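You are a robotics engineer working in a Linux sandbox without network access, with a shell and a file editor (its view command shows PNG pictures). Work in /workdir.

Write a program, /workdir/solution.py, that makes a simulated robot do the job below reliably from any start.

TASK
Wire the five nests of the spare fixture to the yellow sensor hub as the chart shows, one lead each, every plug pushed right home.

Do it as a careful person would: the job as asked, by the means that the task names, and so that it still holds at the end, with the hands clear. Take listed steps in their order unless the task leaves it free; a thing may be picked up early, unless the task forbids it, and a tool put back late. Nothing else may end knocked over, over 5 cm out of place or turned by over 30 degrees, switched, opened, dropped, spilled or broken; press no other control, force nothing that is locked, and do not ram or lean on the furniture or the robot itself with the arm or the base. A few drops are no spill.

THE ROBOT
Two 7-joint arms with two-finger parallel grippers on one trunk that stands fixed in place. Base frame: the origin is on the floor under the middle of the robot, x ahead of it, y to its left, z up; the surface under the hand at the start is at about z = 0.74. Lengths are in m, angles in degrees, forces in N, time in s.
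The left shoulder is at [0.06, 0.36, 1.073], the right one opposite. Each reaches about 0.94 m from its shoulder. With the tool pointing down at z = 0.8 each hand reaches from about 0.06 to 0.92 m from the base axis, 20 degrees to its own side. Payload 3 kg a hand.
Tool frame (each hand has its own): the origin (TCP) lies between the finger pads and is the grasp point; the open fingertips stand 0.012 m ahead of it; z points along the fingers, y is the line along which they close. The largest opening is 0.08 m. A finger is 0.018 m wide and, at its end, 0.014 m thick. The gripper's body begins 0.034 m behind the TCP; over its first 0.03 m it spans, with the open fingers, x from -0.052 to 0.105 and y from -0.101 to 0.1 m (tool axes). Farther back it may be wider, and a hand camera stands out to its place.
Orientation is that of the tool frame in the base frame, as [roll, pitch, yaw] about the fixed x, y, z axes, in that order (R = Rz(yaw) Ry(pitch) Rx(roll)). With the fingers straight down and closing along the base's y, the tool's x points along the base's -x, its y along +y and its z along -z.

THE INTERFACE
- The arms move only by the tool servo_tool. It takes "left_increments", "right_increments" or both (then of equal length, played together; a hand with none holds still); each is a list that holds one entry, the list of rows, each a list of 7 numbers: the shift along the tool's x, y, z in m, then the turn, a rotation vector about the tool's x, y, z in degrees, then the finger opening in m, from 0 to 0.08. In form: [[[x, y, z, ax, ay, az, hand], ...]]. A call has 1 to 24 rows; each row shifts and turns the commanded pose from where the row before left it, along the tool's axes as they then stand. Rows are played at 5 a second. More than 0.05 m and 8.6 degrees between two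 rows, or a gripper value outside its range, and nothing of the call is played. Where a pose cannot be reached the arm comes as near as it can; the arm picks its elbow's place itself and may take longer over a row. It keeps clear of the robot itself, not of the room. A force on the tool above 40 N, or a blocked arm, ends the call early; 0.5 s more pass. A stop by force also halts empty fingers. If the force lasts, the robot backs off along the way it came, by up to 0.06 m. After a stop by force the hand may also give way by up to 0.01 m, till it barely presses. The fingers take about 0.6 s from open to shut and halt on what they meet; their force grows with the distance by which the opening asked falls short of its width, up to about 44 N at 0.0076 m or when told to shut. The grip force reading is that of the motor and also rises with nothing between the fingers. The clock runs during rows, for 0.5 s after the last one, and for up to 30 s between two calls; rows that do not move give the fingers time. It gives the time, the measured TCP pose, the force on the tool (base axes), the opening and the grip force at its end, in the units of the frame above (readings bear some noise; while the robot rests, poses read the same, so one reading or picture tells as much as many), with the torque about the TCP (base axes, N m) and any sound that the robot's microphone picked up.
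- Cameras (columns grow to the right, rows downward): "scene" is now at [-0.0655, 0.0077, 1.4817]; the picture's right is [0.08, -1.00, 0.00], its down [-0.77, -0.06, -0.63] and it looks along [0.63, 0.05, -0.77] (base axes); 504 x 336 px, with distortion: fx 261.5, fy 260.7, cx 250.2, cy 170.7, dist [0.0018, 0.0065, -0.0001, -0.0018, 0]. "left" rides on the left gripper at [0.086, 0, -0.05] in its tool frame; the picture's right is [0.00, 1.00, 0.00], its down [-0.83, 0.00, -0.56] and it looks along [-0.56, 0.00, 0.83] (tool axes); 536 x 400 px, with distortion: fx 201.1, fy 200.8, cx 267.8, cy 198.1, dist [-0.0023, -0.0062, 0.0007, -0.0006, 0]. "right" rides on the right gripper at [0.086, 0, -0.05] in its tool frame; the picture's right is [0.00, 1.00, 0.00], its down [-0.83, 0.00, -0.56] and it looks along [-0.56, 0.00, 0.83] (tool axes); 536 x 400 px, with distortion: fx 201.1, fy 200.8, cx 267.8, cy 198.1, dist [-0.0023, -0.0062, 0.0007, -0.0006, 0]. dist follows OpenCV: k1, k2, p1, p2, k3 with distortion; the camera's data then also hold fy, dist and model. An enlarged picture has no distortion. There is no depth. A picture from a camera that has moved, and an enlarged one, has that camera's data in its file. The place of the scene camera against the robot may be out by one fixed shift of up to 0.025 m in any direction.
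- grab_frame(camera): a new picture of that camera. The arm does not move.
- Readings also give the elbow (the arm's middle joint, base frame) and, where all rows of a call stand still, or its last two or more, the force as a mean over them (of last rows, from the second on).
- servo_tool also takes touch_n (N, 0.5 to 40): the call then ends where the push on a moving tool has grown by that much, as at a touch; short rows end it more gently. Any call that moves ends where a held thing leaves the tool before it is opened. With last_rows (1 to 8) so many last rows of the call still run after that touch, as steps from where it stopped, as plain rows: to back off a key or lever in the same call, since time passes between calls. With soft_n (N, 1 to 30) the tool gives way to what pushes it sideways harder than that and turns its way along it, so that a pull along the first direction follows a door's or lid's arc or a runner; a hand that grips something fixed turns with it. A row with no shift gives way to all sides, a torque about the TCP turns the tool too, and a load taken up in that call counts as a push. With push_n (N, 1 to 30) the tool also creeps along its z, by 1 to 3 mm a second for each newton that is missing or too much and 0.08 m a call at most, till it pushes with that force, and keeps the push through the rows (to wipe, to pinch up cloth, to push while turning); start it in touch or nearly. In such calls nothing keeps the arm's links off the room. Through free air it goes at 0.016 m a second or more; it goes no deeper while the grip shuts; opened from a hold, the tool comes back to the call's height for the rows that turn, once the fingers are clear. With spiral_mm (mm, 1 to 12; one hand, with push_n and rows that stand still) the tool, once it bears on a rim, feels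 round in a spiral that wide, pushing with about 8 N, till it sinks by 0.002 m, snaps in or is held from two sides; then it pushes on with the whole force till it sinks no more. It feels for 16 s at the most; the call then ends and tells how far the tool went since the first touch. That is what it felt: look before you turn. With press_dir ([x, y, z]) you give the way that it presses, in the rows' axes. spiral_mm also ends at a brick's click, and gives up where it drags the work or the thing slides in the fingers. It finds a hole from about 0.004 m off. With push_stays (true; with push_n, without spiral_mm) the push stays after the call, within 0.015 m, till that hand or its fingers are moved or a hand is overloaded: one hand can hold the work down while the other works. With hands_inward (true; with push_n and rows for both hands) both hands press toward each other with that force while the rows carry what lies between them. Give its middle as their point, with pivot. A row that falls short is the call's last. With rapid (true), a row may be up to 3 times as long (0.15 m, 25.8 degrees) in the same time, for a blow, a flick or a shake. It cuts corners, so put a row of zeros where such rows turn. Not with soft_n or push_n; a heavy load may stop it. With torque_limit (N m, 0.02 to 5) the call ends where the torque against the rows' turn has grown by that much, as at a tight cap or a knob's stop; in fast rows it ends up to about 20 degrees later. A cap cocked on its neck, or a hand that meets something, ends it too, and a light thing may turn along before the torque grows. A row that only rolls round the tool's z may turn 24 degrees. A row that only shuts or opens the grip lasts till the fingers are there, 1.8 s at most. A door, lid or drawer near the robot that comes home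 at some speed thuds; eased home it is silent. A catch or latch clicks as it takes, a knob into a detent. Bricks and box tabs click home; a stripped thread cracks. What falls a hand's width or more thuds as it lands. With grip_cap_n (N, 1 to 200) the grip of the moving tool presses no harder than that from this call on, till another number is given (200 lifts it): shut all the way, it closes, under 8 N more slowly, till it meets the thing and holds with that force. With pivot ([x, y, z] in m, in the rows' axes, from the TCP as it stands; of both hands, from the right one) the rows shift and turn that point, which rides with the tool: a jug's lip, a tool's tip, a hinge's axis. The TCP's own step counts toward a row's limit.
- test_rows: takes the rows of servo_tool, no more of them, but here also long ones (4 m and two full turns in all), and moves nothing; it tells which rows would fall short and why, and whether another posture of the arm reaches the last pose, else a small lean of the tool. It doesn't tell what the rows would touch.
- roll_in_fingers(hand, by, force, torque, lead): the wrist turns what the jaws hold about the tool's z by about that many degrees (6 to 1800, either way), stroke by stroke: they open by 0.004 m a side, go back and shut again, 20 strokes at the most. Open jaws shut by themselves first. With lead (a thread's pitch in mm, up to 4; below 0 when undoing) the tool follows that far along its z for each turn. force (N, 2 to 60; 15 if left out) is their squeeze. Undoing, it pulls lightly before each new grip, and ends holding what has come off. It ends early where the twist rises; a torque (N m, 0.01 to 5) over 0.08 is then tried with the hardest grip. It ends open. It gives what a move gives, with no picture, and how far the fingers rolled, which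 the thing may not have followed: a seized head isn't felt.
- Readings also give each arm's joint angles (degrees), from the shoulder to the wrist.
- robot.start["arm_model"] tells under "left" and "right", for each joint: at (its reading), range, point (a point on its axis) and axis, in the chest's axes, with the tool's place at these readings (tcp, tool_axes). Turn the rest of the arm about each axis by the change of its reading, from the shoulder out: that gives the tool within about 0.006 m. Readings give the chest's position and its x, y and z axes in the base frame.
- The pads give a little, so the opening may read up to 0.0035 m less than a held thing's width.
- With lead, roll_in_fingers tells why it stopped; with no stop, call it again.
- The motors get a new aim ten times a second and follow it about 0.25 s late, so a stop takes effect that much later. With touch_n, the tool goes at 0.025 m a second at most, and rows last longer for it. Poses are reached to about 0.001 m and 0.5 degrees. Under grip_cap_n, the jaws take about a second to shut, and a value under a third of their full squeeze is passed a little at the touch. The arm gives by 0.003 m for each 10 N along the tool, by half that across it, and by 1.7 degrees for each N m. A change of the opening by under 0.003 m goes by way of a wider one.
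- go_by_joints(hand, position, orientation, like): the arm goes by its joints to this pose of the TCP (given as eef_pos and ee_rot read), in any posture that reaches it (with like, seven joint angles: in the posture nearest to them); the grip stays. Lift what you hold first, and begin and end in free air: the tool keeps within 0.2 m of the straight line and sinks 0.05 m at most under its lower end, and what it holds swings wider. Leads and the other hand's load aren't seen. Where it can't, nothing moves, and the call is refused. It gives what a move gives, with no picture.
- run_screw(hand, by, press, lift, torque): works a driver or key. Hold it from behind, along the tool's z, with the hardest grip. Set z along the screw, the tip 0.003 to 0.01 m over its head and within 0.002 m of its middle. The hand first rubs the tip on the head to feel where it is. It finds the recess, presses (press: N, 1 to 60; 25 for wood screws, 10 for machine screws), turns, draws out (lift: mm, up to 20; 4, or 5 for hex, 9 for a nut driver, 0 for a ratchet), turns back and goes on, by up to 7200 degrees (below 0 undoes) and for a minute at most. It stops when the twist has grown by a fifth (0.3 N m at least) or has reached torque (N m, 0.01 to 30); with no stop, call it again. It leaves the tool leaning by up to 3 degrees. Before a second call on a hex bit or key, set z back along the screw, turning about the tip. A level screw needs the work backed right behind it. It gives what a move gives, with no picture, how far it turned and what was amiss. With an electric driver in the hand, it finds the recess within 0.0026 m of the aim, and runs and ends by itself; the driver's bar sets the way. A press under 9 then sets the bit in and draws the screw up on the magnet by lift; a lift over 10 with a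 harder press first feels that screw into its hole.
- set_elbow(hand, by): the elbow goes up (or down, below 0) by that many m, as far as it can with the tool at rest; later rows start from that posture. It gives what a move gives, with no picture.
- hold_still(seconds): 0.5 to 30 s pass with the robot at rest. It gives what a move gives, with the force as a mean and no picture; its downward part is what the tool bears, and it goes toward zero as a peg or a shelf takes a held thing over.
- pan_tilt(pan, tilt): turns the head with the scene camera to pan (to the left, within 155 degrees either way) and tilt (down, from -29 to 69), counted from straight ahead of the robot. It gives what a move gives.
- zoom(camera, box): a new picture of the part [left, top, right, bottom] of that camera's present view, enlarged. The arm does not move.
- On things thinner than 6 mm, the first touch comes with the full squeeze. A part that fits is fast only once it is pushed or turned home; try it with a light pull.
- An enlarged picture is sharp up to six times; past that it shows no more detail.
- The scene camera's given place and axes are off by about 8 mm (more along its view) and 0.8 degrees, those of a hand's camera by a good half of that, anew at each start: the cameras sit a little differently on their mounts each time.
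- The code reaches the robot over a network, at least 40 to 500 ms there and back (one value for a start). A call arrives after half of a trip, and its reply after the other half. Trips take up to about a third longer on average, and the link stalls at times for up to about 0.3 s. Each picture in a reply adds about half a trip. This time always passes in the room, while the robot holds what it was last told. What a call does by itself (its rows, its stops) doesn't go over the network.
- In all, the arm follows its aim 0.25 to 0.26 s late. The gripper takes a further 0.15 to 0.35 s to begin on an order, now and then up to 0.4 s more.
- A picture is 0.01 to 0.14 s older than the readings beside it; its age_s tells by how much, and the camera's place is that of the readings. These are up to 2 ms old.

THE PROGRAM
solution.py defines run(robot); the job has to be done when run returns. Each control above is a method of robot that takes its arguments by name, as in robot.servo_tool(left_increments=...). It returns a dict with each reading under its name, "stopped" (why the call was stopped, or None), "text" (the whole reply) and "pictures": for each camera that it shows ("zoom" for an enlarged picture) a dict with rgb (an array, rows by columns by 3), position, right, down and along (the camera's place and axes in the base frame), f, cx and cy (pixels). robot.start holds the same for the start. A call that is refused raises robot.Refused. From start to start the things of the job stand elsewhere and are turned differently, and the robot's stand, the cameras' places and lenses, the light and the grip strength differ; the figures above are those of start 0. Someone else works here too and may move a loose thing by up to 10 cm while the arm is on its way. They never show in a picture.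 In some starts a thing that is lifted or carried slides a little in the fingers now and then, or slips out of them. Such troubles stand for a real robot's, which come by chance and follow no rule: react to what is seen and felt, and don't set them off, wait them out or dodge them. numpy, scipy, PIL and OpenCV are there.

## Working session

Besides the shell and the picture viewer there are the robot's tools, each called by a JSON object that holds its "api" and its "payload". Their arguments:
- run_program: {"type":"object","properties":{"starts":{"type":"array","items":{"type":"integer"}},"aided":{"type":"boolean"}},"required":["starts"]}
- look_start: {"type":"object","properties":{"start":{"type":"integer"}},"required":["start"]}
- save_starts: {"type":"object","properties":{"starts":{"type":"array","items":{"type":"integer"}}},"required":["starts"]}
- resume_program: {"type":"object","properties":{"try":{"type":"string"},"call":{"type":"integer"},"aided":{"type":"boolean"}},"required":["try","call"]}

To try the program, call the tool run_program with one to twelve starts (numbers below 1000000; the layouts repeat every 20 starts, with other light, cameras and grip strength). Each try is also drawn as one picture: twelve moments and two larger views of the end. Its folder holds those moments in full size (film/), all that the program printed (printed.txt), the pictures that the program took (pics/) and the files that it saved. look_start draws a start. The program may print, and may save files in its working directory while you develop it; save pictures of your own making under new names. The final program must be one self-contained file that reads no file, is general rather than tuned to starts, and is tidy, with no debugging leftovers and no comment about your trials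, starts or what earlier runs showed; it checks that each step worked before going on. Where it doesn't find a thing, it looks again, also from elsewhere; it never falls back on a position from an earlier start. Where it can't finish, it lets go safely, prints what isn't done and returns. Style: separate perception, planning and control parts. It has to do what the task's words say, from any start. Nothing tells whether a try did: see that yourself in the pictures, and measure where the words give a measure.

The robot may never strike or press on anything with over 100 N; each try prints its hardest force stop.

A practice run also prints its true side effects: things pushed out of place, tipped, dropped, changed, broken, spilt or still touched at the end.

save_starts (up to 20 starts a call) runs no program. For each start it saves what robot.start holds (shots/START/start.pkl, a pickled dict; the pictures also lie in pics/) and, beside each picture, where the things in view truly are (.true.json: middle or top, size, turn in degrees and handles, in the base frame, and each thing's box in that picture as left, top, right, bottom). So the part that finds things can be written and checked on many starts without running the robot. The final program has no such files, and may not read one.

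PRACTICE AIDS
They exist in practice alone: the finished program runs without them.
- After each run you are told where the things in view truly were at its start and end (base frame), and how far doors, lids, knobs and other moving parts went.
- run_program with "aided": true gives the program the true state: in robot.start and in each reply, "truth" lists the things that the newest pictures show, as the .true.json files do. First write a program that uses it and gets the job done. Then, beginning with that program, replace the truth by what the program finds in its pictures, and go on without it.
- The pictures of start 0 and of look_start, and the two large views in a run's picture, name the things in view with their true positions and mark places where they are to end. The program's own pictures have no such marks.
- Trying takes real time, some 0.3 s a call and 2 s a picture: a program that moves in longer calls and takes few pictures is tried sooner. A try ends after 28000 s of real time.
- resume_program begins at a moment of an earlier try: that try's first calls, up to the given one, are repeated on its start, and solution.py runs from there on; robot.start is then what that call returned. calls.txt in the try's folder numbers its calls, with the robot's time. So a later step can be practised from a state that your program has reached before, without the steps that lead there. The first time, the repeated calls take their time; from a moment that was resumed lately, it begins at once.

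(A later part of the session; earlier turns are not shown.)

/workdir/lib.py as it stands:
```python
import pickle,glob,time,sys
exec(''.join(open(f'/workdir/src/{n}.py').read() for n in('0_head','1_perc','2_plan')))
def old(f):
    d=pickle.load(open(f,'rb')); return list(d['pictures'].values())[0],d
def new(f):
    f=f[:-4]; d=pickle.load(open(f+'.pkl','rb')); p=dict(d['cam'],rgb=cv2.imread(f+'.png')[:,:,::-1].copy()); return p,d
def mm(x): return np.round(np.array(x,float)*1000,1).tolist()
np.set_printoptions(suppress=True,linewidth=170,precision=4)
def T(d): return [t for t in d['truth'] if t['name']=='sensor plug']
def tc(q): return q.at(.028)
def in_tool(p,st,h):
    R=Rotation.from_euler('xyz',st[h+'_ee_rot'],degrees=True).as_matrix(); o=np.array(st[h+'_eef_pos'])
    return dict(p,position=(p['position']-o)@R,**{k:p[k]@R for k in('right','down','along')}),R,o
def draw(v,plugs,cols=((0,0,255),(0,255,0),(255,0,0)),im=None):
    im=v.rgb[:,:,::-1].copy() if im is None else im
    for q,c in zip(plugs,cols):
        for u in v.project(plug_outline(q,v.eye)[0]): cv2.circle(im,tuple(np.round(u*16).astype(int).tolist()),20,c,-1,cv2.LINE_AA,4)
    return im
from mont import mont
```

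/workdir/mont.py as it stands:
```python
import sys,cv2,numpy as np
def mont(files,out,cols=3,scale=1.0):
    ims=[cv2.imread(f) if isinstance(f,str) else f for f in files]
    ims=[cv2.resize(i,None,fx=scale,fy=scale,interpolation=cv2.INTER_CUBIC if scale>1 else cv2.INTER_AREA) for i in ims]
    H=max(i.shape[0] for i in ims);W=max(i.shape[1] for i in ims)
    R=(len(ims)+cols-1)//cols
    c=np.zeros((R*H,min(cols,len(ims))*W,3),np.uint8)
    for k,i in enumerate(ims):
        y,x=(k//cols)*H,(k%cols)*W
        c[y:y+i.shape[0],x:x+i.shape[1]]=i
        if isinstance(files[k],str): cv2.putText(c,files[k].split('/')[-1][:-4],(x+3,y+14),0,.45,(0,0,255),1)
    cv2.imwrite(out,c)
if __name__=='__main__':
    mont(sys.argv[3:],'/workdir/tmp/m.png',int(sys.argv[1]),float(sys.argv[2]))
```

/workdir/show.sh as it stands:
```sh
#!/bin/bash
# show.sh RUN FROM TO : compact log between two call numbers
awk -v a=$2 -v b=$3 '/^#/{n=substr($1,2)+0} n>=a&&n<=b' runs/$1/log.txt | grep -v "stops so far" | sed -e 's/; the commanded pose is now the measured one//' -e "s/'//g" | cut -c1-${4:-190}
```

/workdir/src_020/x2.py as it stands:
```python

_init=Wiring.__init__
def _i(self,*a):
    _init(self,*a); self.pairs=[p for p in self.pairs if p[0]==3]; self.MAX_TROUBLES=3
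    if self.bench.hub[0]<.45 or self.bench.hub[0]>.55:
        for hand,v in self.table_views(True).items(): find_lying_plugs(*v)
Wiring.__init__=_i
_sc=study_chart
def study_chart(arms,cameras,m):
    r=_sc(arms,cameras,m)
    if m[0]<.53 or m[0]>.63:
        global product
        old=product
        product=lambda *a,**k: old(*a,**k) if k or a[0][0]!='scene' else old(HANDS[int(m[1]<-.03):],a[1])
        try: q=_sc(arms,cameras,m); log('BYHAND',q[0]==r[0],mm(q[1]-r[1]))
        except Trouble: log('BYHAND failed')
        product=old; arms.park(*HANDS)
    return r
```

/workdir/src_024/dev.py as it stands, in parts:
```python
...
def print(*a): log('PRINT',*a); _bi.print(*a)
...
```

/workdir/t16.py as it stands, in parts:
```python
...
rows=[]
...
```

```bash
cd /workdir && grep -E "PRINT|HANG|HELD|END|heard" runs/025_start94/log.txt | cut -c1-190 | head -150
```

```text
 HANG 0061 [544.3, 246.5, 979.0] err[-0.7, 4.5, -1.0] ax[0.05, -0.05] exp[550.3, 245.7, 974.4] 
 HANG 0064 [544.2, 241.3, 980.6] err[-0.7, -0.7, 0.6] ax[0.04, 0.0] 
 HANG 0066 [544.2, 241.0, 980.7] err[-0.7, -1.0, 0.7] ax[0.04, 0.01] 
 HANG 0068 [544.2, 241.0, 980.7] err[-0.7, -1.0, 0.7] ax[0.04, 0.01] 
 HELD 0073 right [5.6, 0.1, 15.9] slant 26.5 tilt 13 true [4.8, 0.5, 17.2] tilt 12
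 HANG 0083 [531.2, 211.1, 1039.4] err[2.1, -5.8, -1.6] ax[-0.08, 0.05] exp[519.1, 213.8, 1055.5] 
 HANG 0086 [529.2, 217.2, 1041.5] err[0.1, 0.2, 0.5] ax[-0.05, -0.03] 
 HANG 0088 [529.1, 217.4, 1041.5] err[0.1, 0.4, 0.5] ax[-0.05, -0.04] 
 HANG 0090 [529.1, 217.4, 1041.6] err[0.1, 0.3, 0.6] ax[-0.05, -0.04] 
 HELD 0095 left [6.6, 0.3, 12.3] slant 30.7 tilt 10 true [4.9, 0.2, 12.9] tilt 10
 HELD 0107 left [3.5, 0.4, 14.5] slant 23.3 tilt 7 true [2.5, -0.3, 14.4] tilt 6
   TEXT heard: snap
 HELD 0134 right [5.2, -0.0, 16.2] slant 24.9 tilt 2 true [4.9, -0.2, 16.6] tilt 1
   TEXT heard: snap
 HANG 0180 [543.4, 251.8, 977.7] err[0.4, 4.7, -1.3] ax[-0.01, -0.09] exp[550.3, 245.7, 974.4] 
 HANG 0183 [541.6, 246.5, 979.5] err[-1.4, -0.6, 0.5] ax[0.01, -0.02] 
 HANG 0185 [541.5, 246.4, 979.6] err[-1.5, -0.7, 0.6] ax[0.01, -0.02] 
 HANG 0187 [541.6, 246.3, 979.6] err[-1.4, -0.8, 0.6] ax[0.01, -0.02] 
 HELD 0192 right [5.1, 0.3, 13.7] slant 27.7 tilt 10 true [4.8, -0.0, 14.5] tilt 10
 HANG 0202 [490.6, 263.7, 1032.6] err[0.6, -6.3, -2.4] ax[-0.03, 0.04] exp[482.4, 244.6, 1055.5] 
 HANG 0205 [490.1, 272.9, 1034.9] err[0.0, 2.0, -0.1] ax[-0.03, 0.11] 
 HANG 0207 [490.0, 273.1, 1034.9] err[0.0, 2.2, -0.1] ax[-0.03, 0.11] 
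 HANG 0209 [490.1, 273.1, 1034.9] err[0.0, 2.2, -0.1] ax[-0.03, 0.11] 
 HELD 0214 left [3.9, 0.4, 10.3] slant 21.6 tilt 12 true [2.0, -0.3, 10.6] tilt 13
PRINT nest 2 to hub A: a move ended early: stopped in row 1 (left hand): the held thing left the tool; the commanded pose is now the measured one
 HANG 0230 [522.3, 277.0, 1015.6] err[1.2, -6.0, -3.4] ax[-0.04, 0.07] exp[482.4, 244.6, 1055.5] 
 HANG 0233 [521.1, 283.7, 1019.0] err[0.0, 0.7, -0.0] ax[-0.04, 0.06] 
 HANG 0235 [521.1, 283.8, 1019.0] err[0.1, 0.9, 0.0] ax[-0.04, 0.05] 
 HANG 0237 [521.1, 283.8, 1019.1] err[0.0, 0.9, 0.1] ax[-0.04, 0.04] 
 HELD 0242 left [12.6, -0.7, 9.6] slant 33.3 tilt 13 true [-26.3, -0.7, 24.6] tilt 4
PRINT nest 2 to hub A: the caught plug does not lie well in the fingers
 HANG 0249 None [([0.52, 0.276, 1.017], 3)]
 HANG 0252 [506.1, 337.0, 1056.5] err[-17.6, 54.1, 38.5] ax[0.27, 0.12] exp[482.4, 244.6, 1055.5] 
 HANG 0255 None [([0.524, 0.283, 1.017], 3)]
 HANG 0257 None [([0.524, 0.283, 1.017], 3)]
 HANG 0259 None [([0.524, 0.283, 1.017], 3)]
 HANG 0261 None [([0.524, 0.283, 1.017], 3)]
PRINT nest 2 to hub A: from close by, no plug is seen to hang still
 HANG 0266 [503.2, 340.9, 1056.1] err[-20.6, 58.0, 38.2] ax[0.25, 0.1] exp[482.4, 244.6, 1055.5] 
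 HANG 0269 None [([0.524, 0.283, 1.017], 3)]
 HANG 0271 None [([0.524, 0.283, 1.017], 3)]
 HANG 0273 None [([0.524, 0.283, 1.017], 3)]
 HANG 0275 None [([0.524, 0.283, 1.017], 3)]
PRINT nest 2 to hub A: from close by, no plug is seen to hang still
 HANG 0317 [551.8, -257.8, 978.1] err[-0.2, -7.7, -1.9] ax[0.03, 0.03] exp[550.3, -245.7, 974.4] 
 HANG 0320 [551.9, -249.9, 979.7] err[-0.1, 0.1, -0.3] ax[0.03, 0.0] 
 HANG 0322 [551.9, -249.7, 979.8] err[-0.1, 0.3, -0.2] ax[0.03, -0.0] 
 HANG 0324 [551.9, -249.7, 979.7] err[-0.1, 0.3, -0.3] ax[0.03, -0.0] 
 HELD 0329 left [7.2, 0.4, 9.8] slant 26.9 tilt 12 true [5.1, -0.0, 10.2] tilt 12
 HANG 0339 [512.5, -206.1, 1065.3] err[0.4, 3.8, -0.7] ax[-0.06, -0.01] exp[519.1, -213.8, 1055.5] 
 HANG 0342 [510.5, -211.2, 1066.3] err[-1.6, -1.2, 0.3] ax[-0.07, -0.04] 
 HANG 0344 [510.3, -211.4, 1066.4] err[-1.8, -1.4, 0.4] ax[-0.07, -0.03] 
 HANG 0346 [510.1, -211.3, 1066.4] err[-2.0, -1.3, 0.4] ax[-0.07, -0.03] 
 HELD 0351 right [3.2, 0.2, 14.9] slant 24.0 tilt 11 true [2.5, 0.3, 15.0] tilt 10
 HELD 0363 right [3.4, 0.2, 14.8] slant 24.4 tilt 1 true [2.7, 0.5, 15.6] tilt 1
   TEXT heard: snap
 HELD 0389 left [6.8, 0.5, 10.0] slant 26.1 tilt 1 true [5.2, 0.2, 11.2] tilt 2
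   TEXT heard: snap
 HANG 0432 [551.8, 253.4, 979.5] err[0.8, 3.3, -1.5] ax[-0.01, -0.08] exp[550.3, 245.7, 974.4] 
 HANG 0435 [550.0, 249.2, 980.8] err[-1.0, -0.8, -0.2] ax[0.02, -0.02] 
 HANG 0437 [549.9, 249.0, 980.8] err[-1.1, -1.0, -0.2] ax[0.02, -0.01] 
 HANG 0439 [549.9, 249.0, 980.8] err[-1.1, -1.0, -0.2] ax[0.02, -0.01] 
 HELD 0444 right [7.9, 0.2, 12.0] slant 28.6 tilt 10 true [7.1, 0.5, 11.8] tilt 10
   TEXT heard: thud
PRINT nest 4 to hub B: a move ended early: stopped in row 20 (right hand): the held thing left the tool; the commanded pose is now the measured one
 HANG 0457 [534.5, 270.7, 976.9] err[-2.6, 7.7, -1.1] ax[-0.07, -0.03] exp[550.3, 245.7, 974.4] 
 HANG 0460 [551.6, 249.0, 977.3] err[2.6, -3.0, 0.3] ax[-0.01, -0.01] 
 HANG 0462 [556.0, 249.6, 977.4] err[-7.0, 2.5, 0.4] ax[0.01, -0.01] 
 HANG 0464 [568.1, 238.3, 976.0] err[-0.0, -3.0, -0.9] ax[-0.11, -0.27] 
 HANG 0466 [545.3, 254.6, 977.6] err[-3.7, 1.6, 0.6] ax[-0.02, 0.01] 
 HANG 0468 None [([0.572, 0.24, 0.976], 3)]
 HANG 0470 [561.3, 245.3, 977.4] err[0.4, -1.7, 0.4] ax[0.02, -0.01] 
 HANG 0472 [561.2, 245.0, 977.5] err[-0.8, -0.1, 0.5] ax[0.02, -0.02] 
 HANG 0474 [561.2, 245.0, 977.4] err[-0.8, -0.1, 0.4] ax[0.02, -0.02] 
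 HELD 0479 right [5.0, 0.1, 11.8] slant 27.2 tilt 12 true [3.8, 0.0, 11.8] tilt 11
 HANG 0489 [474.7, 248.7, 1046.5] err[-0.4, -8.2, -1.5] ax[-0.07, 0.07] exp[482.4, 244.6, 1055.5] 
 HANG 0492 [475.5, 264.4, 1047.6] err[0.5, 0.6, -0.4] ax[-0.07, 0.18] 
 HANG 0494 [475.2, 257.6, 1047.5] err[0.1, 0.8, -0.5] ax[-0.07, 0.16] 
 HANG 0496 [476.0, 256.0, 1047.5] err[-0.1, 1.2, 0.5] ax[-0.07, 0.16] 
 HANG 0498 [474.8, 252.1, 1047.6] err[0.7, 0.2, -0.4] ax[-0.07, 0.15] 
 HANG 0500 [476.6, 254.5, 1047.5] err[0.5, -1.3, 0.5] ax[-0.07, 0.16] 
 HELD 0505 left [12.1, 0.4, 8.1] slant 34.9 tilt 16 true [8.9, -0.2, 9.1] tilt 16
PRINT nest 4 to hub B: the caught plug does not lie well in the fingers
 HANG 0514 None [([0.475, 0.267, 1.046], 12)]
 HANG 0517 [477.8, 255.5, 1046.5] err[2.8, -11.4, -0.5] ax[-0.01, 0.05] exp[482.4, 244.6, 1055.5] 
 HANG 0520 [479.3, 251.9, 1047.4] err[-0.8, 0.1, 0.5] ax[-0.06, 0.14] 
 HANG 0522 [479.1, 252.2, 1047.5] err[-1.0, -0.7, 0.5] ax[-0.06, 0.14] 
 HANG 0524 [477.0, 249.9, 1047.6] err[-0.1, -1.0, 0.6] ax[-0.07, 0.14] 
 HELD 0529 left [-7.2, 0.6, 11.8] slant 32.9 tilt 9 true [-7.5, -0.4, 11.0] tilt 12
PRINT nest 4 to hub B: the caught plug does not lie well in the fingers
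 HANG 0536 [482.4, 253.2, 1046.3] err[3.4, -12.9, -0.7] ax[0.02, -0.07] exp[482.4, 244.6, 1055.5] 
 HANG 0539 [479.3, 252.3, 1047.4] err[1.3, -1.5, 0.5] ax[-0.07, 0.15] 
 HANG 0541 [479.8, 266.9, 1047.4] err[0.7, -0.9, 0.4] ax[-0.06, 0.18] 
 HANG 0543 [477.7, 264.7, 1047.4] err[0.7, -1.1, 0.4] ax[-0.07, 0.18] 
 HANG 0545 [475.2, 267.5, 1047.5] err[0.1, 0.7, 0.6] ax[-0.07, 0.18] 
 HELD 0550 left [-1.7, 0.6, 11.7] slant 35.7 tilt 12 true [-2.1, -0.3, 11.3] tilt 14
 HELD 0560 right [3.2, 0.1, 14.3] slant 23.1 tilt 4 true [1.8, -0.3, 14.2] tilt 4
   TEXT heard: snap
 HELD 0586 left [-1.7, 0.5, 11.6] slant 37.4 tilt 8 true [-2.2, -0.3, 11.4] tilt 11
PRINT nest 4 to hub B: the plug has shifted in the fingers
   TEXT heard: pop
 HELD 0599 right [6.4, -0.1, 11.5] slant 25.4 tilt 3 true [4.6, 0.2, 11.9] tilt 2
 HANG 0610 None [([0.52, 0.376, 1.043], 17)]
 HANG 0613 None [([0.518, 0.387, 1.133], 9)]
 HANG 0616 [503.6, 323.8, 1049.0] err[48.3, -76.3, 15.1] ax[-0.25, -0.08] exp[482.4, 244.6, 1055.5] 
 HANG 0619 None [([0.552, 0.404, 1.022], 18)]
 HANG 0621 None [([0.552, 0.404, 1.022], 18)]
 HANG 0623 None [([0.552, 0.404, 1.022], 18)]
 HANG 0625 None [([0.552, 0.404, 1.022], 18)]
PRINT nest 4 to hub B: from close by, no plug is seen to hang still
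 HANG 0632 None []
 HANG 0635 [503.9, 322.9, 1048.9] err[48.7, -79.2, 15.9] ax[-0.26, -0.08] exp[482.4, 244.6, 1055.5] 
 HANG 0638 None [([0.552, 0.403, 1.02], 17)]
 HANG 0640 None [([0.552, 0.403, 1.02], 17)]
 HANG 0642 None [([0.552, 0.403, 1.02], 17)]
 HANG 0644 None [([0.552, 0.403, 1.02], 17)]
PRINT nest 4 to hub B: from close by, no plug is seen to hang still
 HANG 0649 [504.7, 317.2, 1047.8] err[51.3, -88.9, 9.8] ax[-0.36, -0.11] exp[482.4, 244.6, 1055.5] 
 HANG 0652 None [([0.553, 0.403, 1.025], 13)]
 HANG 0654 None [([0.553, 0.403, 1.025], 13)]
 HANG 0656 None [([0.553, 0.403, 1.025], 13)]
 HANG 0658 None [([0.553, 0.403, 1.025], 13)]
PRINT nest 4 to hub B: from close by, no plug is seen to hang still
PRINT nest 4 to hub B: the hand touched something above the table
 HANG 0716 [552.8, -244.2, 976.4] err[-0.2, -7.2, -0.6] ax[0.03, 0.01] exp[550.3, -245.7, 974.4] 
 HANG 0719 [552.6, -237.3, 977.4] err[-0.4, -0.3, 0.4] ax[0.03, 0.01] 
 HANG 0721 [552.7, -236.8, 977.5] err[-0.3, 0.2, 0.5] ax[0.03, 0.0] 
 HANG 0723 [552.6, -236.9, 977.5] err[-0.4, 0.1, 0.5] ax[0.03, 0.0] 
 HELD 0728 left [5.3, 0.8, 13.4] slant 26.3 tilt 11 true [4.6, -0.2, 14.2] tilt 11
 HANG 0738 [514.6, -212.7, 1045.8] err[2.6, 7.3, -1.2] ax[-0.07, 0.04] exp[519.1, -213.8, 1055.5] 
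 HANG 0741 [524.3, -213.3, 1047.2] err[0.2, 0.7, 0.2] ax[-0.05, 0.01] 
 HANG 0743 [517.5, -215.1, 1047.5] err[-3.6, -2.0, 0.5] ax[-0.06, 0.01] 
 HANG 0745 [529.4, -211.1, 1047.5] err[-1.6, -0.1, 0.5] ax[-0.03, 0.02] 
 HANG 0747 [512.3, -218.0, 1047.5] err[-1.8, -1.0, 0.5] ax[-0.08, 0.0] 
 HANG 0749 [520.8, -211.8, 1047.6] err[-3.2, -0.8, 0.6] ax[-0.06, 0.02] 
 HANG 0751 [520.1, -218.5, 1047.2] err[0.0, -0.5, 0.2] ax[-0.06, -0.0] 
 HANG 0753 [520.8, -212.8, 1047.5] err[-2.2, 0.2, 0.5] ax[-0.05, 0.02] 
 HANG 0755 [515.9, -213.6, 1047.6] err[-2.1, -0.5, 0.6] ax[-0.07, 0.01] 
 HANG 0757 [523.8, -215.9, 1047.3] err[-1.3, -0.9, 0.3] ax[-0.05, 0.01] 
 HANG 0759 [522.5, -215.7, 1047.3] err[-0.6, -0.7, 0.3] ax[-0.05, 0.01] 
 HANG 0761 [520.8, -215.2, 1047.4] err[-1.2, -0.2, 0.4] ax[-0.05, 0.01] 
 HELD 0766 right [5.3, 0.2, 11.8] slant 27.1 tilt 11 true [4.4, 0.1, 12.6] tilt 11
 HELD 0778 right [5.5, 0.2, 11.7] slant 27.1 tilt 1 true [4.2, 0.4, 12.5] tilt 1
   TEXT heard: snap
 HELD 0804 left [5.3, 0.6, 13.4] slant 26.2 tilt 1 true [4.3, -0.1, 13.7] tilt 1
   TEXT heard: snap
 HANG 0857 [552.2, -257.8, 980.6] err[6.7, -20.6, -6.3] ax[0.48, 0.13] exp[550.3, -245.7, 974.4] 
 HANG 0860 [544.7, -236.6, 987.4] err[-0.8, 0.1, 0.6] ax[0.52, -0.32] 
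 HANG 0862 [544.7, -236.4, 987.3] err[-0.8, 0.3, 0.6] ax[0.52, -0.33] 
 HANG 0864 [544.7, -236.4, 987.4] err[-0.8, 0.3, 0.6] ax[0.52, -0.33] 
```

```bash
cd /workdir && ls runs/025_start94/p | grep -E "^0(249|252|266|610|613|616|632|635|649).*png" ; python3 mont.py 3 1 $(ls runs/025_start94/p/{0249,0252,0266,0610,0613,0616,0632,0635,0649}*png)
```

```text
0249_catch-sight_plug_left.png
0252_catch-sight_plug_left.png
0266_catch-sight_plug_left.png
0610_catch-sight_plug_left.png
0613_catch-sight_plug_left.png
0616_catch-sight_plug_left.png
0632_catch-sight_plug_left.png
0635_catch-sight_plug_left.png
0649_catch-sight_plug_left.png
```

View /workdir/tmp/m.png

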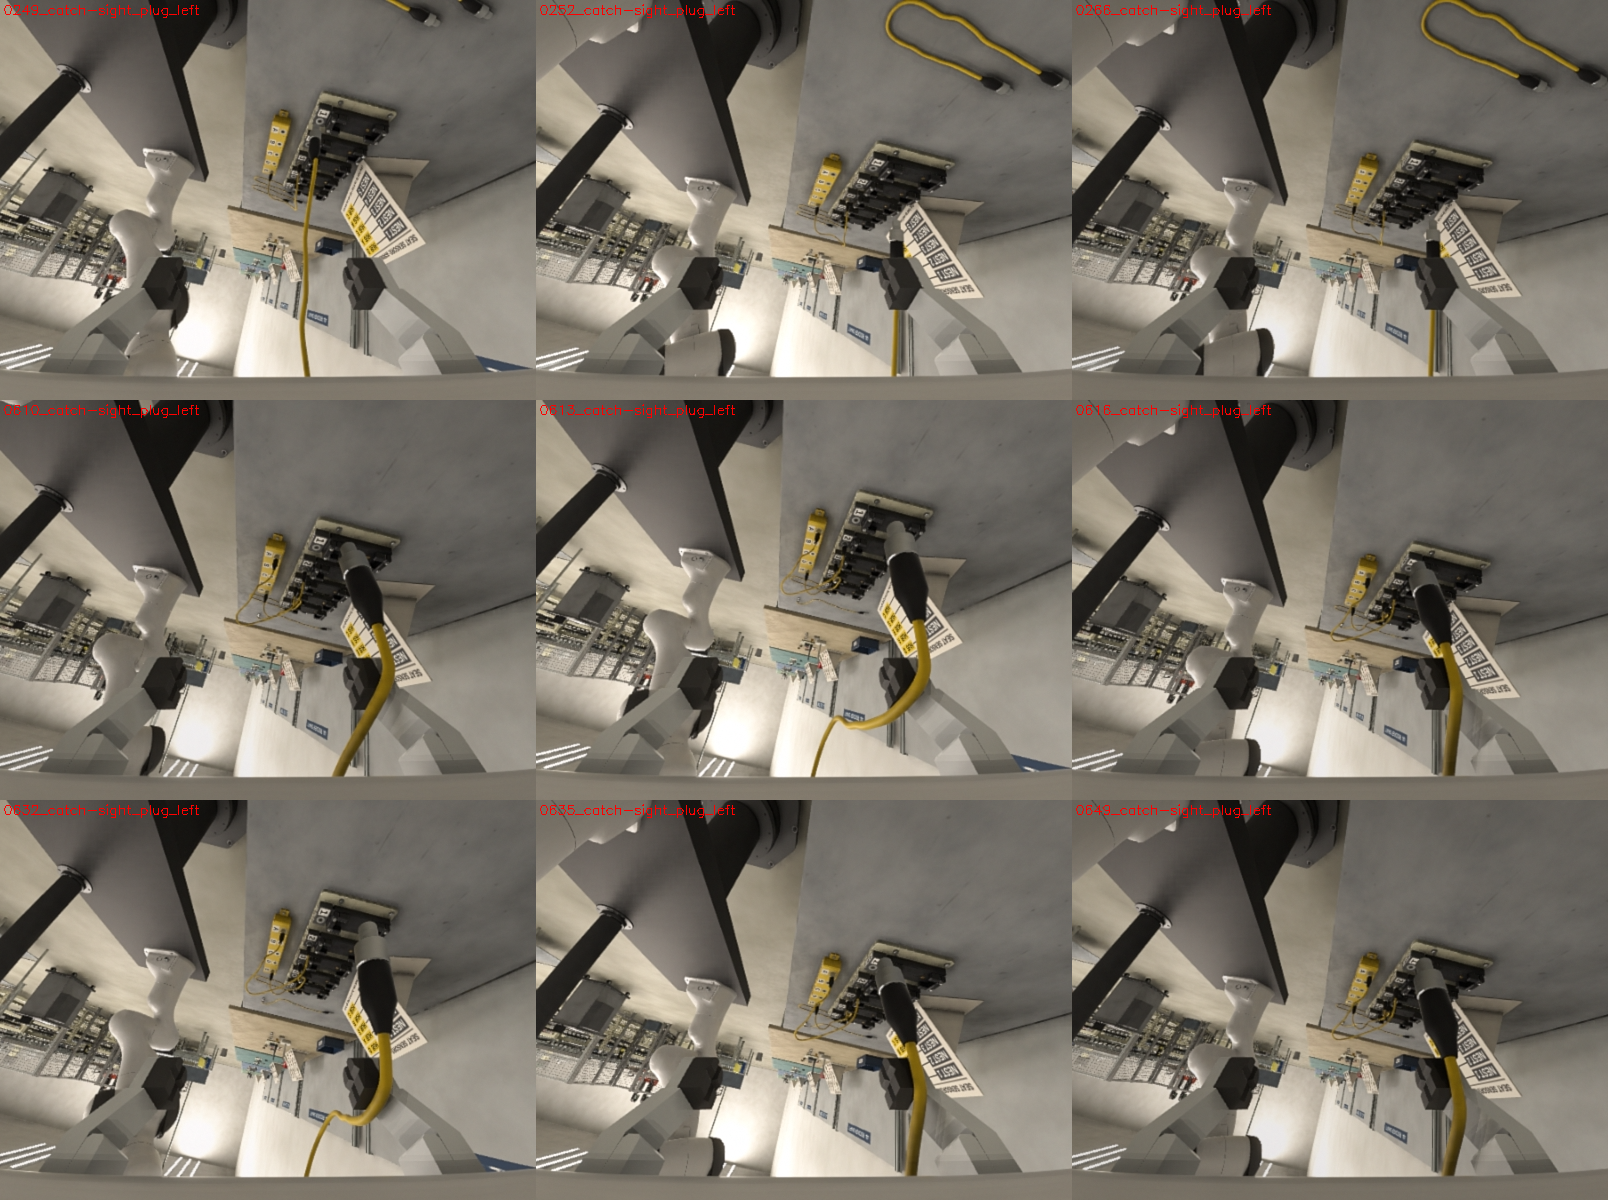

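```bash
cd /workdir && ./show.sh 025_start94 586 668 210; ls runs/025_start94/ runs/025_start94/film | head -40
```

```text
#587 t1176.1 plug_in/rise/glide  L4 [478,-28,960] F[0,0,0] g14.0 J[11,8,33,131,-56,30,90]
PRINT nest 4 to hub B: the plug has shifted in the fingers
#589 t1178.9 unplug/glide  L5 [463,27,949] F[0,-1,1] g14.0 J[3,3,37,137,-19,31,55]
#590 t1184.6 unplug/glide  R23 [604,-184,1037] F[1,0,0] g35.7 J[12,22,3,90,5,93,-164]
#591 t1187.2 unplug/glide  R10 [602,-182,897] F[-1,0,1] g35.7 J[11,31,4,98,5,77,-165]
#593 t1192.1 unplug/glide {touch_n: 8} R12 [604,-184,838] F[0,0,0] g35.7 J[12,37,3,98,5,71,-167]
#594 t1195.1 unplug/glide {touch_n: 8} R9 [569,-193,812] F[0,0,1] g35.7 J[12,34,3,107,5,64,-167]
#595 t1196.5 unplug/glide {touch_n: 8} R3 [570,-185,803] F[1,0,2] g35.7 J[12,36,4,106,5,64,-167]
#596 t1198.1 unplug/grip  R3 [570,-184,803] F[0,2,2] g14.2 J[12,36,4,106,6,64,-167]
#597 t1200.9 unplug/glide  R11 [569,-185,833] F[0,0,0] g14.2 J[12,32,4,107,5,66,-166]
   TEXT heard: pop
#598 t1207.3 unplug/rise/glide {touch_n: 5} R13 [569,-185,961] F[0,0,-1] g14.2 J[10,21,6,104,5,81,-165]
 HELD 0599 right [6.4, -0.1, 11.5] slant 25.4 tilt 3 true [4.6, 0.2, 11.9] tilt 2
#601 t1213.7 hand_over/glide  L20 [498,213,1081] F[0,0,-1] g14.0 J[17,-24,-1,150,26,33,-80] R20 [551,-24,1086] F[0,0,-1] g14.2 J[16,3,13,115,22,54,-150]
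#602 t1218.3 hand_over/glide  L20 [533,398,1210] F[0,-1,-1] g14.0 J[32,-33,-42,133,26,55,-175] R20 [532,136,1210] F[0,1,0] g14.2 J[25,2,21,113,27,19,-130]
#603 t1223.4 hand_over/glide  L22 [482,246,1078] F[-1,0,0] g14.0 J[41,-23,-46,149,67,61,-127] R22 [556,299,1439] F[0,0,-1] g14.1 J[42,29,16,55,-21,26,-166]
#604 t1225.0 hand_over/grip  L3 [482,246,1078] F[0,0,-1] g26.3 J[41,-23,-46,149,67,62,-127]
#606 t1228.8 hand_over/grip  L3 [482,246,1078] F[0,0,0] g79.7 J[41,-23,-46,149,67,62,-127]
#608 t1232.8 catch/sight_plug/glide  L11 [481,367,1106] F[0,0,1] g79.7 J[25,-20,-34,132,18,76,-93]
 HANG 0610 None [([0.52, 0.376, 1.043], 17)]
#611 t1236.8 catch/sight_plug/glide  L4 [481,366,1198] F[0,0,0] g79.7 J[24,-22,-32,121,17,87,-87]
 HANG 0613 None [([0.518, 0.387, 1.133], 9)]
#614 t1240.7 catch/sight_plug/glide  L6 [415,396,1088] F[0,0,0] g79.7 J[18,-31,-34,143,12,76,-93]
 HANG 0616 [503.6, 323.8, 1049.0] err[48.3, -76.3, 15.1] ax[-0.25, -0.08] exp[482.4, 244.6, 1055.5] 
#617 t1245.0 catch/glide  L7 [514,399,1077] F[0,0,0] g79.6 J[25,-10,-39,127,22,75,-101]
 HANG 0619 None [([0.552, 0.404, 1.022], 18)]
 HANG 0621 None [([0.552, 0.404, 1.022], 18)]
 HANG 0623 None [([0.552, 0.404, 1.022], 18)]
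 HANG 0625 None [([0.552, 0.404, 1.022], 18)]
PRINT nest 4 to hub B: from close by, no plug is seen to hang still
#627 t1254.8 catch/park/glide  L9 [450,500,1100] F[0,-2,2] g79.7 J[15,-29,-31,139,-16,67,-96]
#628 t1256.3 catch/park go_by_joints{hand: left} L0 [450,500,1100] F[0,-1,1] g79.7 J[-6,-25,-11,139,-5,65,-104]
#630 t1259.8 catch/sight_plug/glide  L9 [481,367,1197] F[-1,0,-1] g79.7 J[1,-18,-13,120,24,90,-93]
 HANG 0632 None []
#633 t1263.7 catch/sight_plug/glide  L6 [414,396,1087] F[-1,0,0] g79.7 J[-1,-26,-16,142,20,78,-102]
 HANG 0635 [503.9, 322.9, 1048.9] err[48.7, -79.2, 15.9] ax[-0.26, -0.08] exp[482.4, 244.6, 1055.5] 
#636 t1268.0 catch/glide  L7 [514,397,1075] F[0,0,1] g79.6 J[1,-8,-16,127,26,77,-104]
 HANG 0638 None [([0.552, 0.403, 1.02], 17)]
 HANG 0640 None [([0.552, 0.403, 1.02], 17)]
 HANG 0642 None [([0.552, 0.403, 1.02], 17)]
 HANG 0644 None [([0.552, 0.403, 1.02], 17)]
PRINT nest 4 to hub B: from close by, no plug is seen to hang still
#646 t1277.7 catch/park/glide  L9 [450,499,1101] F[0,-2,2] g79.7 J[-5,-25,-13,139,-6,65,-104]
#647 t1280.2 catch/sight_plug/glide  L9 [414,396,1088] F[0,0,0] g79.7 J[0,-26,-17,142,20,79,-101]
 HANG 0649 [504.7, 317.2, 1047.8] err[51.3, -88.9, 9.8] ax[-0.36, -0.11] exp[482.4, 244.6, 1055.5] 
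#650 t1284.7 catch/glide  L7 [515,392,1074] F[0,1,1] g79.7 J[3,-8,-17,127,26,76,-103]
 HANG 0652 None [([0.553, 0.403, 1.025], 13)]
 HANG 0654 None [([0.553, 0.403, 1.025], 13)]
 HANG 0656 None [([0.553, 0.403, 1.025], 13)]
 HANG 0658 None [([0.553, 0.403, 1.025], 13)]
PRINT nest 4 to hub B: from close by, no plug is seen to hang still
#660 t1294.5 lay_down/park/glide  L9 [450,501,1101] F[0,-1,1] g79.7 J[-4,-25,-14,139,-6,65,-104]
#661 t1299.9 lay_down/glide  R24 [615,28,1408] F[0,0,-1] g13.7 J[24,-3,10,97,7,28,-123]
#662 t1305.3 lay_down/glide  R24 [672,-240,1374] F[1,0,0] g13.6 J[9,-10,0,105,14,38,-74]
#663 t1310.8 lay_down/glide  R24 [730,-510,1342] F[0,0,0] g13.6 J[-5,1,-9,94,15,41,-21]
#664 t1315.8 lay_down/glide  R22 [650,-511,1098] F[-1,0,-1] g13.6 J[-5,0,-9,122,9,36,-21]
#665 t1320.9 lay_down/glide  R22 [569,-511,852] F[0,0,0] g13.6 J[-6,18,-9,131,5,30,-20]
#666 t1323.3 lay_down/put_down/glide  R9 [470,-511,853] F[1,0,0] g13.6 J[-7,6,-12,149,2,24,-22]
#667 t1328.0 lay_down/put_down/glide {touch_n: 2.5} R20 [469,-512,806] F[0,-1,0] g13.6 J[-9,14,-9,148,7,17,-25]
#668 t1331.5 lay_down/put_down/glide {touch_n: 2.5} R20 [468,-512,771] F[0,0,0] g13.6 J[-11,21,-6,147,10,11,-28]
   TEXT stopped in row 15 (right hand): touch
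runs/025_start94/:
bench.pkl
cal.pkl
calls.txt
film
film.png
log.txt
p
pics
printed.txt
solution.py

runs/025_start94/film:
00_0s.png
01_48s.png
02_134s.png
03_213s.png
04_423s.png
05_658s.png
06_909s.png
07_1123s.png
08_1542s.png
09_1900s.png
10_2473s.png
11_2676s.png
```

```bash
cd /workdir && cat t16.py; grep -E "PRINT|HANG|HELD|END|heard" runs/025_start94/log.txt | cut -c1-150 | tail -n +151 | awk '/HANG/{l=$0; next} {if(l)print l; l=""; print}' 
```

```text
from lib import *
rows=[]
for f in sorted(glob.glob('runs/02[0-9]_*/p/*catch-in_fingers*pkl')):
    run=f.split('/p/')[0]; n=int(f.split('/p/')[1][:4]); h=f[:-4].split('_')[-1]
    L=open(run+'/log.txt').read().split('\n')
    i=[k for k,l in enumerate(L) if l.startswith(f' HELD {n:04d}')][0]
    hang=[l for l in L[max(i-22,0):i] if l.startswith(' HANG') and 'ax[' in l and 'exp' not in l][-3:]
    if not hang: continue
    if np.linalg.norm(eval(hang[-1].split('err')[1].split(' ax')[0]))>12: continue
    ax=np.median([eval(l.split('ax')[1]) for l in hang],0)
    d=pickle.load(open(f,'rb')); st=d['state']; R=Rotation.from_euler('xyz',st[h+'_ee_rot'],degrees=True).as_matrix()
    if not T(d): continue
    P=Pose.from_axes(st[h+'_eef_pos'],R,-80*SIDE[h]); yaw=-80*SIDE[h]
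    ahead=level(yaw); side=np.sign(P.lean@level(yaw+90)); across=side*level(yaw+90)
    tilt=np.degrees(np.arcsin(ax@ahead[:2])); lat=np.degrees(np.arcsin(ax@across[:2]))
    t=min(T(d),key=lambda t:np.linalg.norm(t['centre']-P.at)); q=P.to_tool(t['centre'])*1000
    sl=L[i].split('slant ')[1].split()[0] if 'slant' in L[i] else 'nan'
    bad=any('does not lie well' in l for l in L[i+1:i+4])
    rows.append((P.lean@ahead,tilt,lat,*q,float(sl),st[h+'_finger_gap']*1000,P.at[1]*SIDE[h]>0,side*SIDE[h],bad,run[5:]+f'/{n}'))
rows.sort()
A=np.array([r[:11] for r in rows],float); print(len(A),A[:,10].sum())
for near in (0,1):
  for sd in (-1,1):
    for lo,hi in((0,22),(22,24),(24,26),(26,28),(28,31),(31,60)):
        m=(A[:,0]>=lo)&(A[:,0]<hi)&(A[:,8]==near)&(A[:,9]==sd); g=m&(A[:,7]>5)
        if g.any(): print('near',near,'side',sd,lo,hi,'n',m.sum(),'bad',int(A[m,10].sum()),'x',A[g,3].mean().round(1),A[g,3].std().round(1),A[g,3].min().round(),'z',A[g,5].mean().round(1),A[g,5].std().round(1),'slant',A[g,6].mean().round(1),A[g,6].std().round(1))
for r in rows:
    if r[0]<23.5 or r[10]: print(np.round(r[:8]).astype(int).tolist() if r[6]==r[6] else np.round(r[:8]).tolist(),'near' if r[8] else 'far',int(r[9]),'BAD' if r[10] else '',r[11])
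 HELD 0869 left [1.9, 0.4, 8.3] slant 22.3 tilt 36 true [1.6, -0.2, 8.3] tilt 35
 HANG 0886 [526.3, -279.1, 1004.6] err[-0.9, -1.0, 0.6] ax[-0.19, 0.13] 
 HELD 0891 right [-1.9, -0.1, 18.0] slant 28.8 tilt 12 true [-2.4, 0.1, 18.0] tilt 12
PRINT nest 1 to hub D: the caught plug does not lie well in the fingers
 HANG 0916 [525.2, -279.0, 1004.6] err[-1.0, -0.8, 0.7] ax[-0.19, 0.14] 
 HELD 0921 right [1.1, 0.0, 10.9] slant 28.2 tilt 13 true [0.8, -0.4, 11.4] tilt 13
 HELD 0931 left [2.0, 0.6, 8.1] slant 22.5 tilt 0 true [1.5, -0.3, 8.7] tilt 1
   TEXT heard: snap
 HELD 0959 right [1.3, -0.0, 10.9] slant 28.7 tilt 0 true [0.0, 0.4, 11.1] tilt 1
   TEXT heard: snap
 HANG 1015 [578.9, -249.3, 985.8] err[-0.1, 0.8, -0.2] ax[0.02, 0.03] 
 HELD 1020 left [9.9, 0.4, 13.3] slant 29.9 tilt 12 true [8.5, -0.3, 13.2] tilt 12
 HANG 1037 [517.9, -216.4, 1060.9] err[-1.3, 0.2, -0.1] ax[-0.18, -0.32] 
 HELD 1042 right [6.2, 0.1, 7.5] slant 43.0 tilt 23 true [7.8, -0.3, 5.6] tilt 27
PRINT nest 5 to hub C: the caught plug does not lie well in the fingers
 HANG 1058 [519.4, -217.2, 1059.8] err[-0.8, 0.4, -0.1] ax[-0.17, -0.32] 
 HELD 1063 right [5.6, 0.1, 9.1] slant 45.5 tilt 22 true [8.0, 0.3, 6.7] tilt 26
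PRINT nest 5 to hub C: the caught plug does not lie well in the fingers
 HANG 1077 [521.3, -213.8, 1059.3] err[1.1, 4.0, -0.7] ax[-0.13, -0.26] 
 HELD 1082 right [6.8, 0.1, 4.9] slant 49.2 tilt 22 true [9.7, 0.3, 3.0] tilt 26
PRINT nest 5 to hub C: the caught plug does not lie well in the fingers
 HANG 1133 [569.3, 269.2, 1005.2] err[-0.9, 0.7, -0.6] ax[-0.2, -0.5] 
 HELD 1138 right [18.5, 0.7, 5.1] slant 60.3 tilt 38 true [20.3, 0.3, 3.7] tilt 41
PRINT nest 5 to hub C: the caught plug does not lie well in the fingers
   TEXT heard: thud, thud, thud
 HANG 1165 None []
PRINT nest 5 to hub C: no plug hangs at the station
 HANG 1252 [576.0, -257.5, 1001.9] err[-0.1, 1.3, -0.0] ax[-0.11, -0.2] 
 HELD 1257 left [3.0, 0.7, 17.1] slant 25.9 tilt 18 true [2.2, -0.2, 18.1] tilt 17
 HANG 1276 None [([0.53, -0.247, 1.034], 23)]
PRINT nest 5 to hub C: from close by, no plug is seen to hang still
 HANG 1294 [526.0, -255.0, 1034.4] err[-1.2, 0.7, -0.5] ax[-0.27, -0.27] 
 HELD 1299 right [9.3, -0.1, 5.7] slant 51.2 tilt 27 true [5.6, 0.2, 6.8] tilt 26
PRINT nest 5 to hub C: the caught plug does not lie well in the fingers
PRINT Giving up, as too many steps have failed. Not done: nest 5 to hub C.
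END 2675.6
```

```bash
cd /workdir && for r in 102 80 96; do echo == $r; grep -E "PRINT|HANG|HELD|END|thud|pop" runs/025_start$r/log.txt | cut -c1-140 | awk '/HANG/{l=$0; next} {if(l)print l; l=""; print}' | grep -B2 -E "PRINT|END"; done
```

```text
== 102
 HANG 0349 [571.0, 209.4, 1006.0] err[-0.0, -0.5, 0.0] ax[-0.0, 0.12] 
 HELD 0354 left None true [-77.6, -35.7, 34.0] tilt 7
PRINT nest 4 to hub B: the caught plug does not lie well in the fingers
 HANG 0373 [570.2, 213.2, 1004.2] err[0.2, 2.3, 0.3] ax[0.01, 0.19] 
 HELD 0378 left [15.1, 0.5, 4.2] slant 50.8 tilt 26 true [-18.4, 5.6, 16.7] tilt 9
PRINT nest 4 to hub B: the caught plug does not lie well in the fingers
 HANG 0392 [569.2, 209.9, 1004.3] err[0.2, -0.0, 0.3] ax[0.0, 0.13] 
 HELD 0397 left None true [-16.3, 7.2, 14.7] tilt 8
PRINT nest 4 to hub B: the caught plug does not lie well in the fingers
--
 HANG 0586 [527.0, -220.9, 1057.4] err[-0.9, -1.0, 0.5] ax[0.16, -0.17] 
 HELD 0591 right None true [-0.1, 20.3, 15.2] tilt 10
PRINT nest 1 to hub D: the caught plug does not lie well in the fingers
 HANG 0626 [527.1, -220.9, 1056.9] err[-0.7, -1.1, -0.1] ax[0.16, -0.17] 
 HELD 0631 right None true [-13.9, 9.2, 18.1] tilt 12
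PRINT nest 1 to hub D: the caught plug does not lie well in the fingers
 HANG 0645 [526.7, -218.7, 1056.6] err[-1.2, 0.1, -0.3] ax[0.16, -0.16] 
 HELD 0650 right None true [-20.9, 4.6, 20.2] tilt 13
PRINT nest 1 to hub D: the caught plug does not lie well in the fingers
--
 HANG 0727 [572.1, 217.6, 1013.5] err[0.1, -1.1, 0.5] ax[-0.01, 0.28] 
 HELD 0732 left [12.3, -0.5, 10.5] slant 41.1 tilt 20 true [12.3, 0.2, 10.4] tilt 23
PRINT nest 1 to hub D: the caught plug does not lie well in the fingers
--
 HELD 0756 left [6.4, -0.3, 9.7] slant 39.0 tilt 17 true [5.7, -0.3, 9.9] tilt 19
   TEXT heard: thud
PRINT nest 1 to hub D: a move ended early: stopped in row 1 (left hand): the held thing left the tool; the commanded pose is now the measure
--
 HELD 0908 right [4.2, -0.2, 9.8] slant 38.1 tilt 8 true [4.0, 0.2, 10.1] tilt 11
 HELD 0924 right [4.2, -0.3, 9.8] slant 39.8 tilt 9 true [3.9, -0.1, 10.1] tilt 12
PRINT nest 5 to hub C: the plug has shifted in the fingers
--
 HELD 0960 right [7.1, -0.3, 9.9] slant 33.2 tilt 3 true [6.3, 0.0, 10.6] tilt 6
 HELD 0986 left [6.2, -0.2, 11.8] slant 25.8 tilt 1 true [4.7, -0.3, 11.9] tilt 2
PRINT All five leads are wired.
END 2084.0
== 80
 HELD 0347 right [5.9, -0.5, 12.2] slant 29.6 tilt 1 true [6.0, 0.2, 12.8] tilt 1
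 HELD 0379 left [7.0, -0.2, 13.3] slant 27.2 tilt 2 true [7.2, 0.1, 13.2] tilt 5
PRINT nest 1 to hub D: from close by, the plug is gone or has no room round it
PRINT nest 1 to hub D: from close by, the plug is gone or has no room round it
PRINT nest 1 to hub D: from close by, the plug is gone or has no room round it
PRINT nest 1 to hub D: from close by, the plug is gone or has no room round it
   TEXT heard: thud
PRINT nest 1 to hub D: the lead has slipped out
--
 HANG 0731 [475.1, -250.7, 1045.9] err[-0.0, -0.5, -0.1] ax[-0.07, 0.13] 
 HELD 0736 right [2.1, -0.9, 16.5] slant 25.6 tilt 17 true [2.6, -0.6, 17.2] tilt 16
PRINT nest 5 to hub C: a move ended early: stopped in row 8 (right hand): the held thing left the tool; the commanded pose is now the measur
--
 HELD 0788 right [3.7, -0.5, 16.9] slant 27.6 tilt 0 true [3.9, -0.4, 16.8] tilt 1
 HELD 0812 left [5.0, -0.1, 12.2] slant 25.7 tilt 1 true [4.4, -0.1, 12.5] tilt 4
PRINT All five leads are wired.
END 1996.1
== 96
 HELD 0585 left [4.2, 0.5, 13.6] slant 26.2 tilt 12 true [3.3, 0.2, 13.8] tilt 17
 HANG 0604 None [([0.466, -0.443, 1.052], 20)]
PRINT nest 5 to hub C: from close by, no plug is seen to hang still
 HANG 0611 [580.4, -201.7, 1183.9] err[107.3, 194.4, 38.9] ax[-0.12, 0.04] exp[470.2, -247.8, 1145.5] 
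PRINT nest 5 to hub C: a move ended early: out of reach
--
 HELD 0660 right [1.7, 0.3, 11.8] slant 22.6 tilt 0 true [2.1, 0.6, 12.0] tilt 1
 HELD 0684 left [3.9, 0.4, 13.7] slant 25.5 tilt 1 true [3.0, -0.4, 14.0] tilt 8
PRINT All five leads are wired.
END 1541.0
```

```bash
cd /workdir && cat > t20.py <<'EOF'
exec(open('t16.py').read().split("rows.sort()")[0])
# columns: lean, tilt_ahead, tilt_lat, x,y,z, slant, gap, near, side, bad
rows.sort(key=lambda r:r[1])
A=np.array([r[:11] for r in rows],float); print(len(A),A[:,10].sum())
for lo,hi in((-60,-15),(-15,-10),(-10,-5),(-5,0),(0,5),(5,10),(10,60)):
    out=''
    for l2,h2 in((-60,-10),(-10,-4),(-4,4),(4,10),(10,60)):
        m=(A[:,1]>=lo)&(A[:,1]<hi)&(A[:,2]>=l2)&(A[:,2]<h2)
        out+=f"  {int(A[m,10].sum()):2d}/{m.sum():3d}"
    print(f"ahead {lo:4d}..{hi:3d}",out)
for r in rows:
    if r[10] or r[1]<-9: print(np.round(np.nan_to_num(r[:8])).astype(int).tolist(),'near' if r[8] else 'far',int(r[9]),'BAD' if r[10] else '',r[11])
EOF
python3 t20.py; cat src/x2.py
```

```text
580 40.0
ahead  -60..-15    1/  1   5/  6   1/  1   1/  2   0/  0
ahead  -15..-10    0/  0   0/  2   2/  4   0/  2   0/  3
ahead  -10.. -5    8/  8   3/ 10   3/ 34   0/ 11   0/  1
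ahead   -5..  0    1/  7   0/ 15   8/326   1/  8   1/  1
ahead    0..  5    0/  1   0/  4   1/ 85   0/  6   0/  2
ahead    5.. 10    0/  2   0/  5   0/  5   0/  0   1/  3
ahead   10.. 60    1/  4   0/  2   2/  5   0/  1   0/ 13
[23, -32, -6, 20, 0, 4, 60, 14] far 1 BAD 025_start94/1138
[18, -21, 7, -21, -17, 18, 0, 0] far 1 BAD 023_start62/964
[18, -21, -9, -20, -2, 19, 5, 0] near 1 BAD 020_start38/100
[23, -20, -7, 8, 0, 6, 43, 14] near 1 BAD 025_start94/1042
[26, -20, -6, 8, 0, 7, 46, 14] near 1 BAD 025_start94/1063
[26, -18, -13, 6, 0, 7, 51, 14] near 1 BAD 025_start94/1299
[23, -18, -7, 3, 0, 10, 38, 14] near 1  025_start102/896
[29, -16, -5, 10, 0, 3, 49, 14] near 1 BAD 025_start94/1082
[23, -16, 2, 12, 0, 10, 41, 14] near 1 BAD 025_start102/732
[26, -15, 4, 6, 0, 10, 39, 14] near 1  025_start102/756
[18, -14, -5, 4, 0, 9, 28, 14] near 1  024_start98/134
[18, -13, 9, 0, 0, 12, 30, 14] far -1  023_start66/76
[23, -12, 9, 5, 0, 8, 35, 14] far -1  025_start86/73
[18, -11, 11, 8, 0, 10, 29, 14] far -1  024_start81/333
[29, -11, 2, -2, 0, 11, 36, 14] near -1  025_start94/550
[26, -11, -2, -18, 6, 17, 51, 0] near -1 BAD 025_start102/378
[18, -11, -7, 4, 0, 13, 28, 14] near 1  020_start38/117
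[18, -11, 17, 2, -1, 13, 25, 14] near -1  020_start38/233
[18, -11, 13, 6, -1, 10, 27, 14] far -1  020_start21/185
[19, -11, 0, 4, -1, 10, 30, 14] far 1  024_start82/745
[29, -10, -2, -16, 7, 15, 0, 0] near -1 BAD 025_start102/397
[23, -10, 8, 6, 0, 10, 33, 14] near 1  025_start102/948
[23, -10, 2, 9, 0, 9, 35, 14] near -1 BAD 025_start94/505
[19, -9, 17, 10, 0, 12, 30, 14] near -1  020_start31/361
[26, -9, 2, -7, 0, 11, 33, 14] near -1 BAD 025_start94/529
[20, -8, -5, -10, 0, 13, 33, 14] near -1 BAD 024_start93/248
[20, -8, -6, -2, 0, 16, 25, 14] near -1 BAD 024_start93/224
[21, -8, -10, -9, 19, 18, 0, 0] near -1 BAD 024_start82/461
[21, -8, -11, -1, 19, 16, 0, 0] near -1 BAD 023_start62/503
[23, -8, -11, 0, 20, 15, 0, 0] near -1 BAD 025_start102/591
[26, -8, -11, -14, 9, 18, 0, 0] near -1 BAD 025_start102/631
[21, -8, -11, -28, 20, 13, -4, 0] near -1 BAD 024_start82/505
[21, -8, -10, -17, 8, 15, 0, 0] near -1 BAD 024_start82/482
[21, -7, -11, -1, 19, 17, 0, 0] near -1 BAD 023_start62/458
[41, -7, -11, 10, -1, 11, 55, 14] near -1 BAD 023_start62/543
[29, -7, -11, -21, 5, 20, 0, 0] near -1 BAD 025_start102/650
[23, -7, -1, -78, -36, 34, 0, 0] near -1 BAD 025_start102/354
[26, -3, 2, -26, -1, 25, 33, 0] near -1 BAD 025_start94/242
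[26, -3, 4, -9, 0, 15, 27, 14] near -1 BAD 020_start22/104
[27, -2, -16, 13, 1, 9, 40, 14] near 1 BAD 020_start21/207
[27, -2, 2, -22, 3, 23, 51, 0] near -1 BAD 020_start39/334
[29, -2, 1, -42, -8, 52, -14, 0] far -1 BAD 020_start31/703
[29, -2, 1, -42, -8, 51, -17, 0] far -1 BAD 020_start31/720
[29, -2, 1, -42, -6, 51, 2, 0] far -1 BAD 020_start31/737
[29, 0, -1, -48, -7, 56, 17, 0] far -1 BAD 020_start31/564
[29, 0, -1, -47, -8, 57, 0, 0] far -1 BAD 020_start31/581
[29, 0, -1, -47, -7, 56, 0, 0] far -1 BAD 020_start31/598
[29, 0, 24, 5, 0, 22, 29, 14] far -1 BAD 023_start76/786
[30, 1, 4, -4, -1, 17, 25, 14] near -1 BAD 023_start69/125
[34, 5, 13, -2, 0, 18, 29, 14] near -1 BAD 025_start94/891
[52, 22, -2, 2, 1, 22, 26, 13] far -1 BAD 023_start76/644
[53, 25, -2, 2, 0, 21, 27, 14] far -1 BAD 023_start76/673
[56, 26, -19, 18, -1, 9, 36, 13] near 1 BAD 020_start28/862

def _after(self,what):
    self.cameras.frame('scene'); log('AFTER',what,[t['centre'] for t in _SPY.truth if t['name'].startswith('sensor') and t['centre'][2]>.77 and t['name']!='sensor hub'])
def _w(self):
    for k in range(9):
        self.arms.park(*HANDS)
        if self.arms.reading['time_s']>640: break
        self.sockets=share_sockets(self.bench,self.pairs[0]); what=('cable','plug','cable','caught')[(k+int(self.bench.hub[0]*20))%4]
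        try:
            if what=='cable':
                v=self.table_views(False); h=HANDS[k//2%2]
                self.lay_out_anew({h:v[h]},self.bench.obstacles())
            else:
                self.pick(); h=self.holders()[0]
                if what=='caught':
                    self.hold_up(h); self.catch(OTHER[h]); self.hand_over(h); h=OTHER[h]
                self.lay_down(h)
        except Trouble as t: print(what,t); continue
        _after(self,what)
Wiring.wire_all=_w
```

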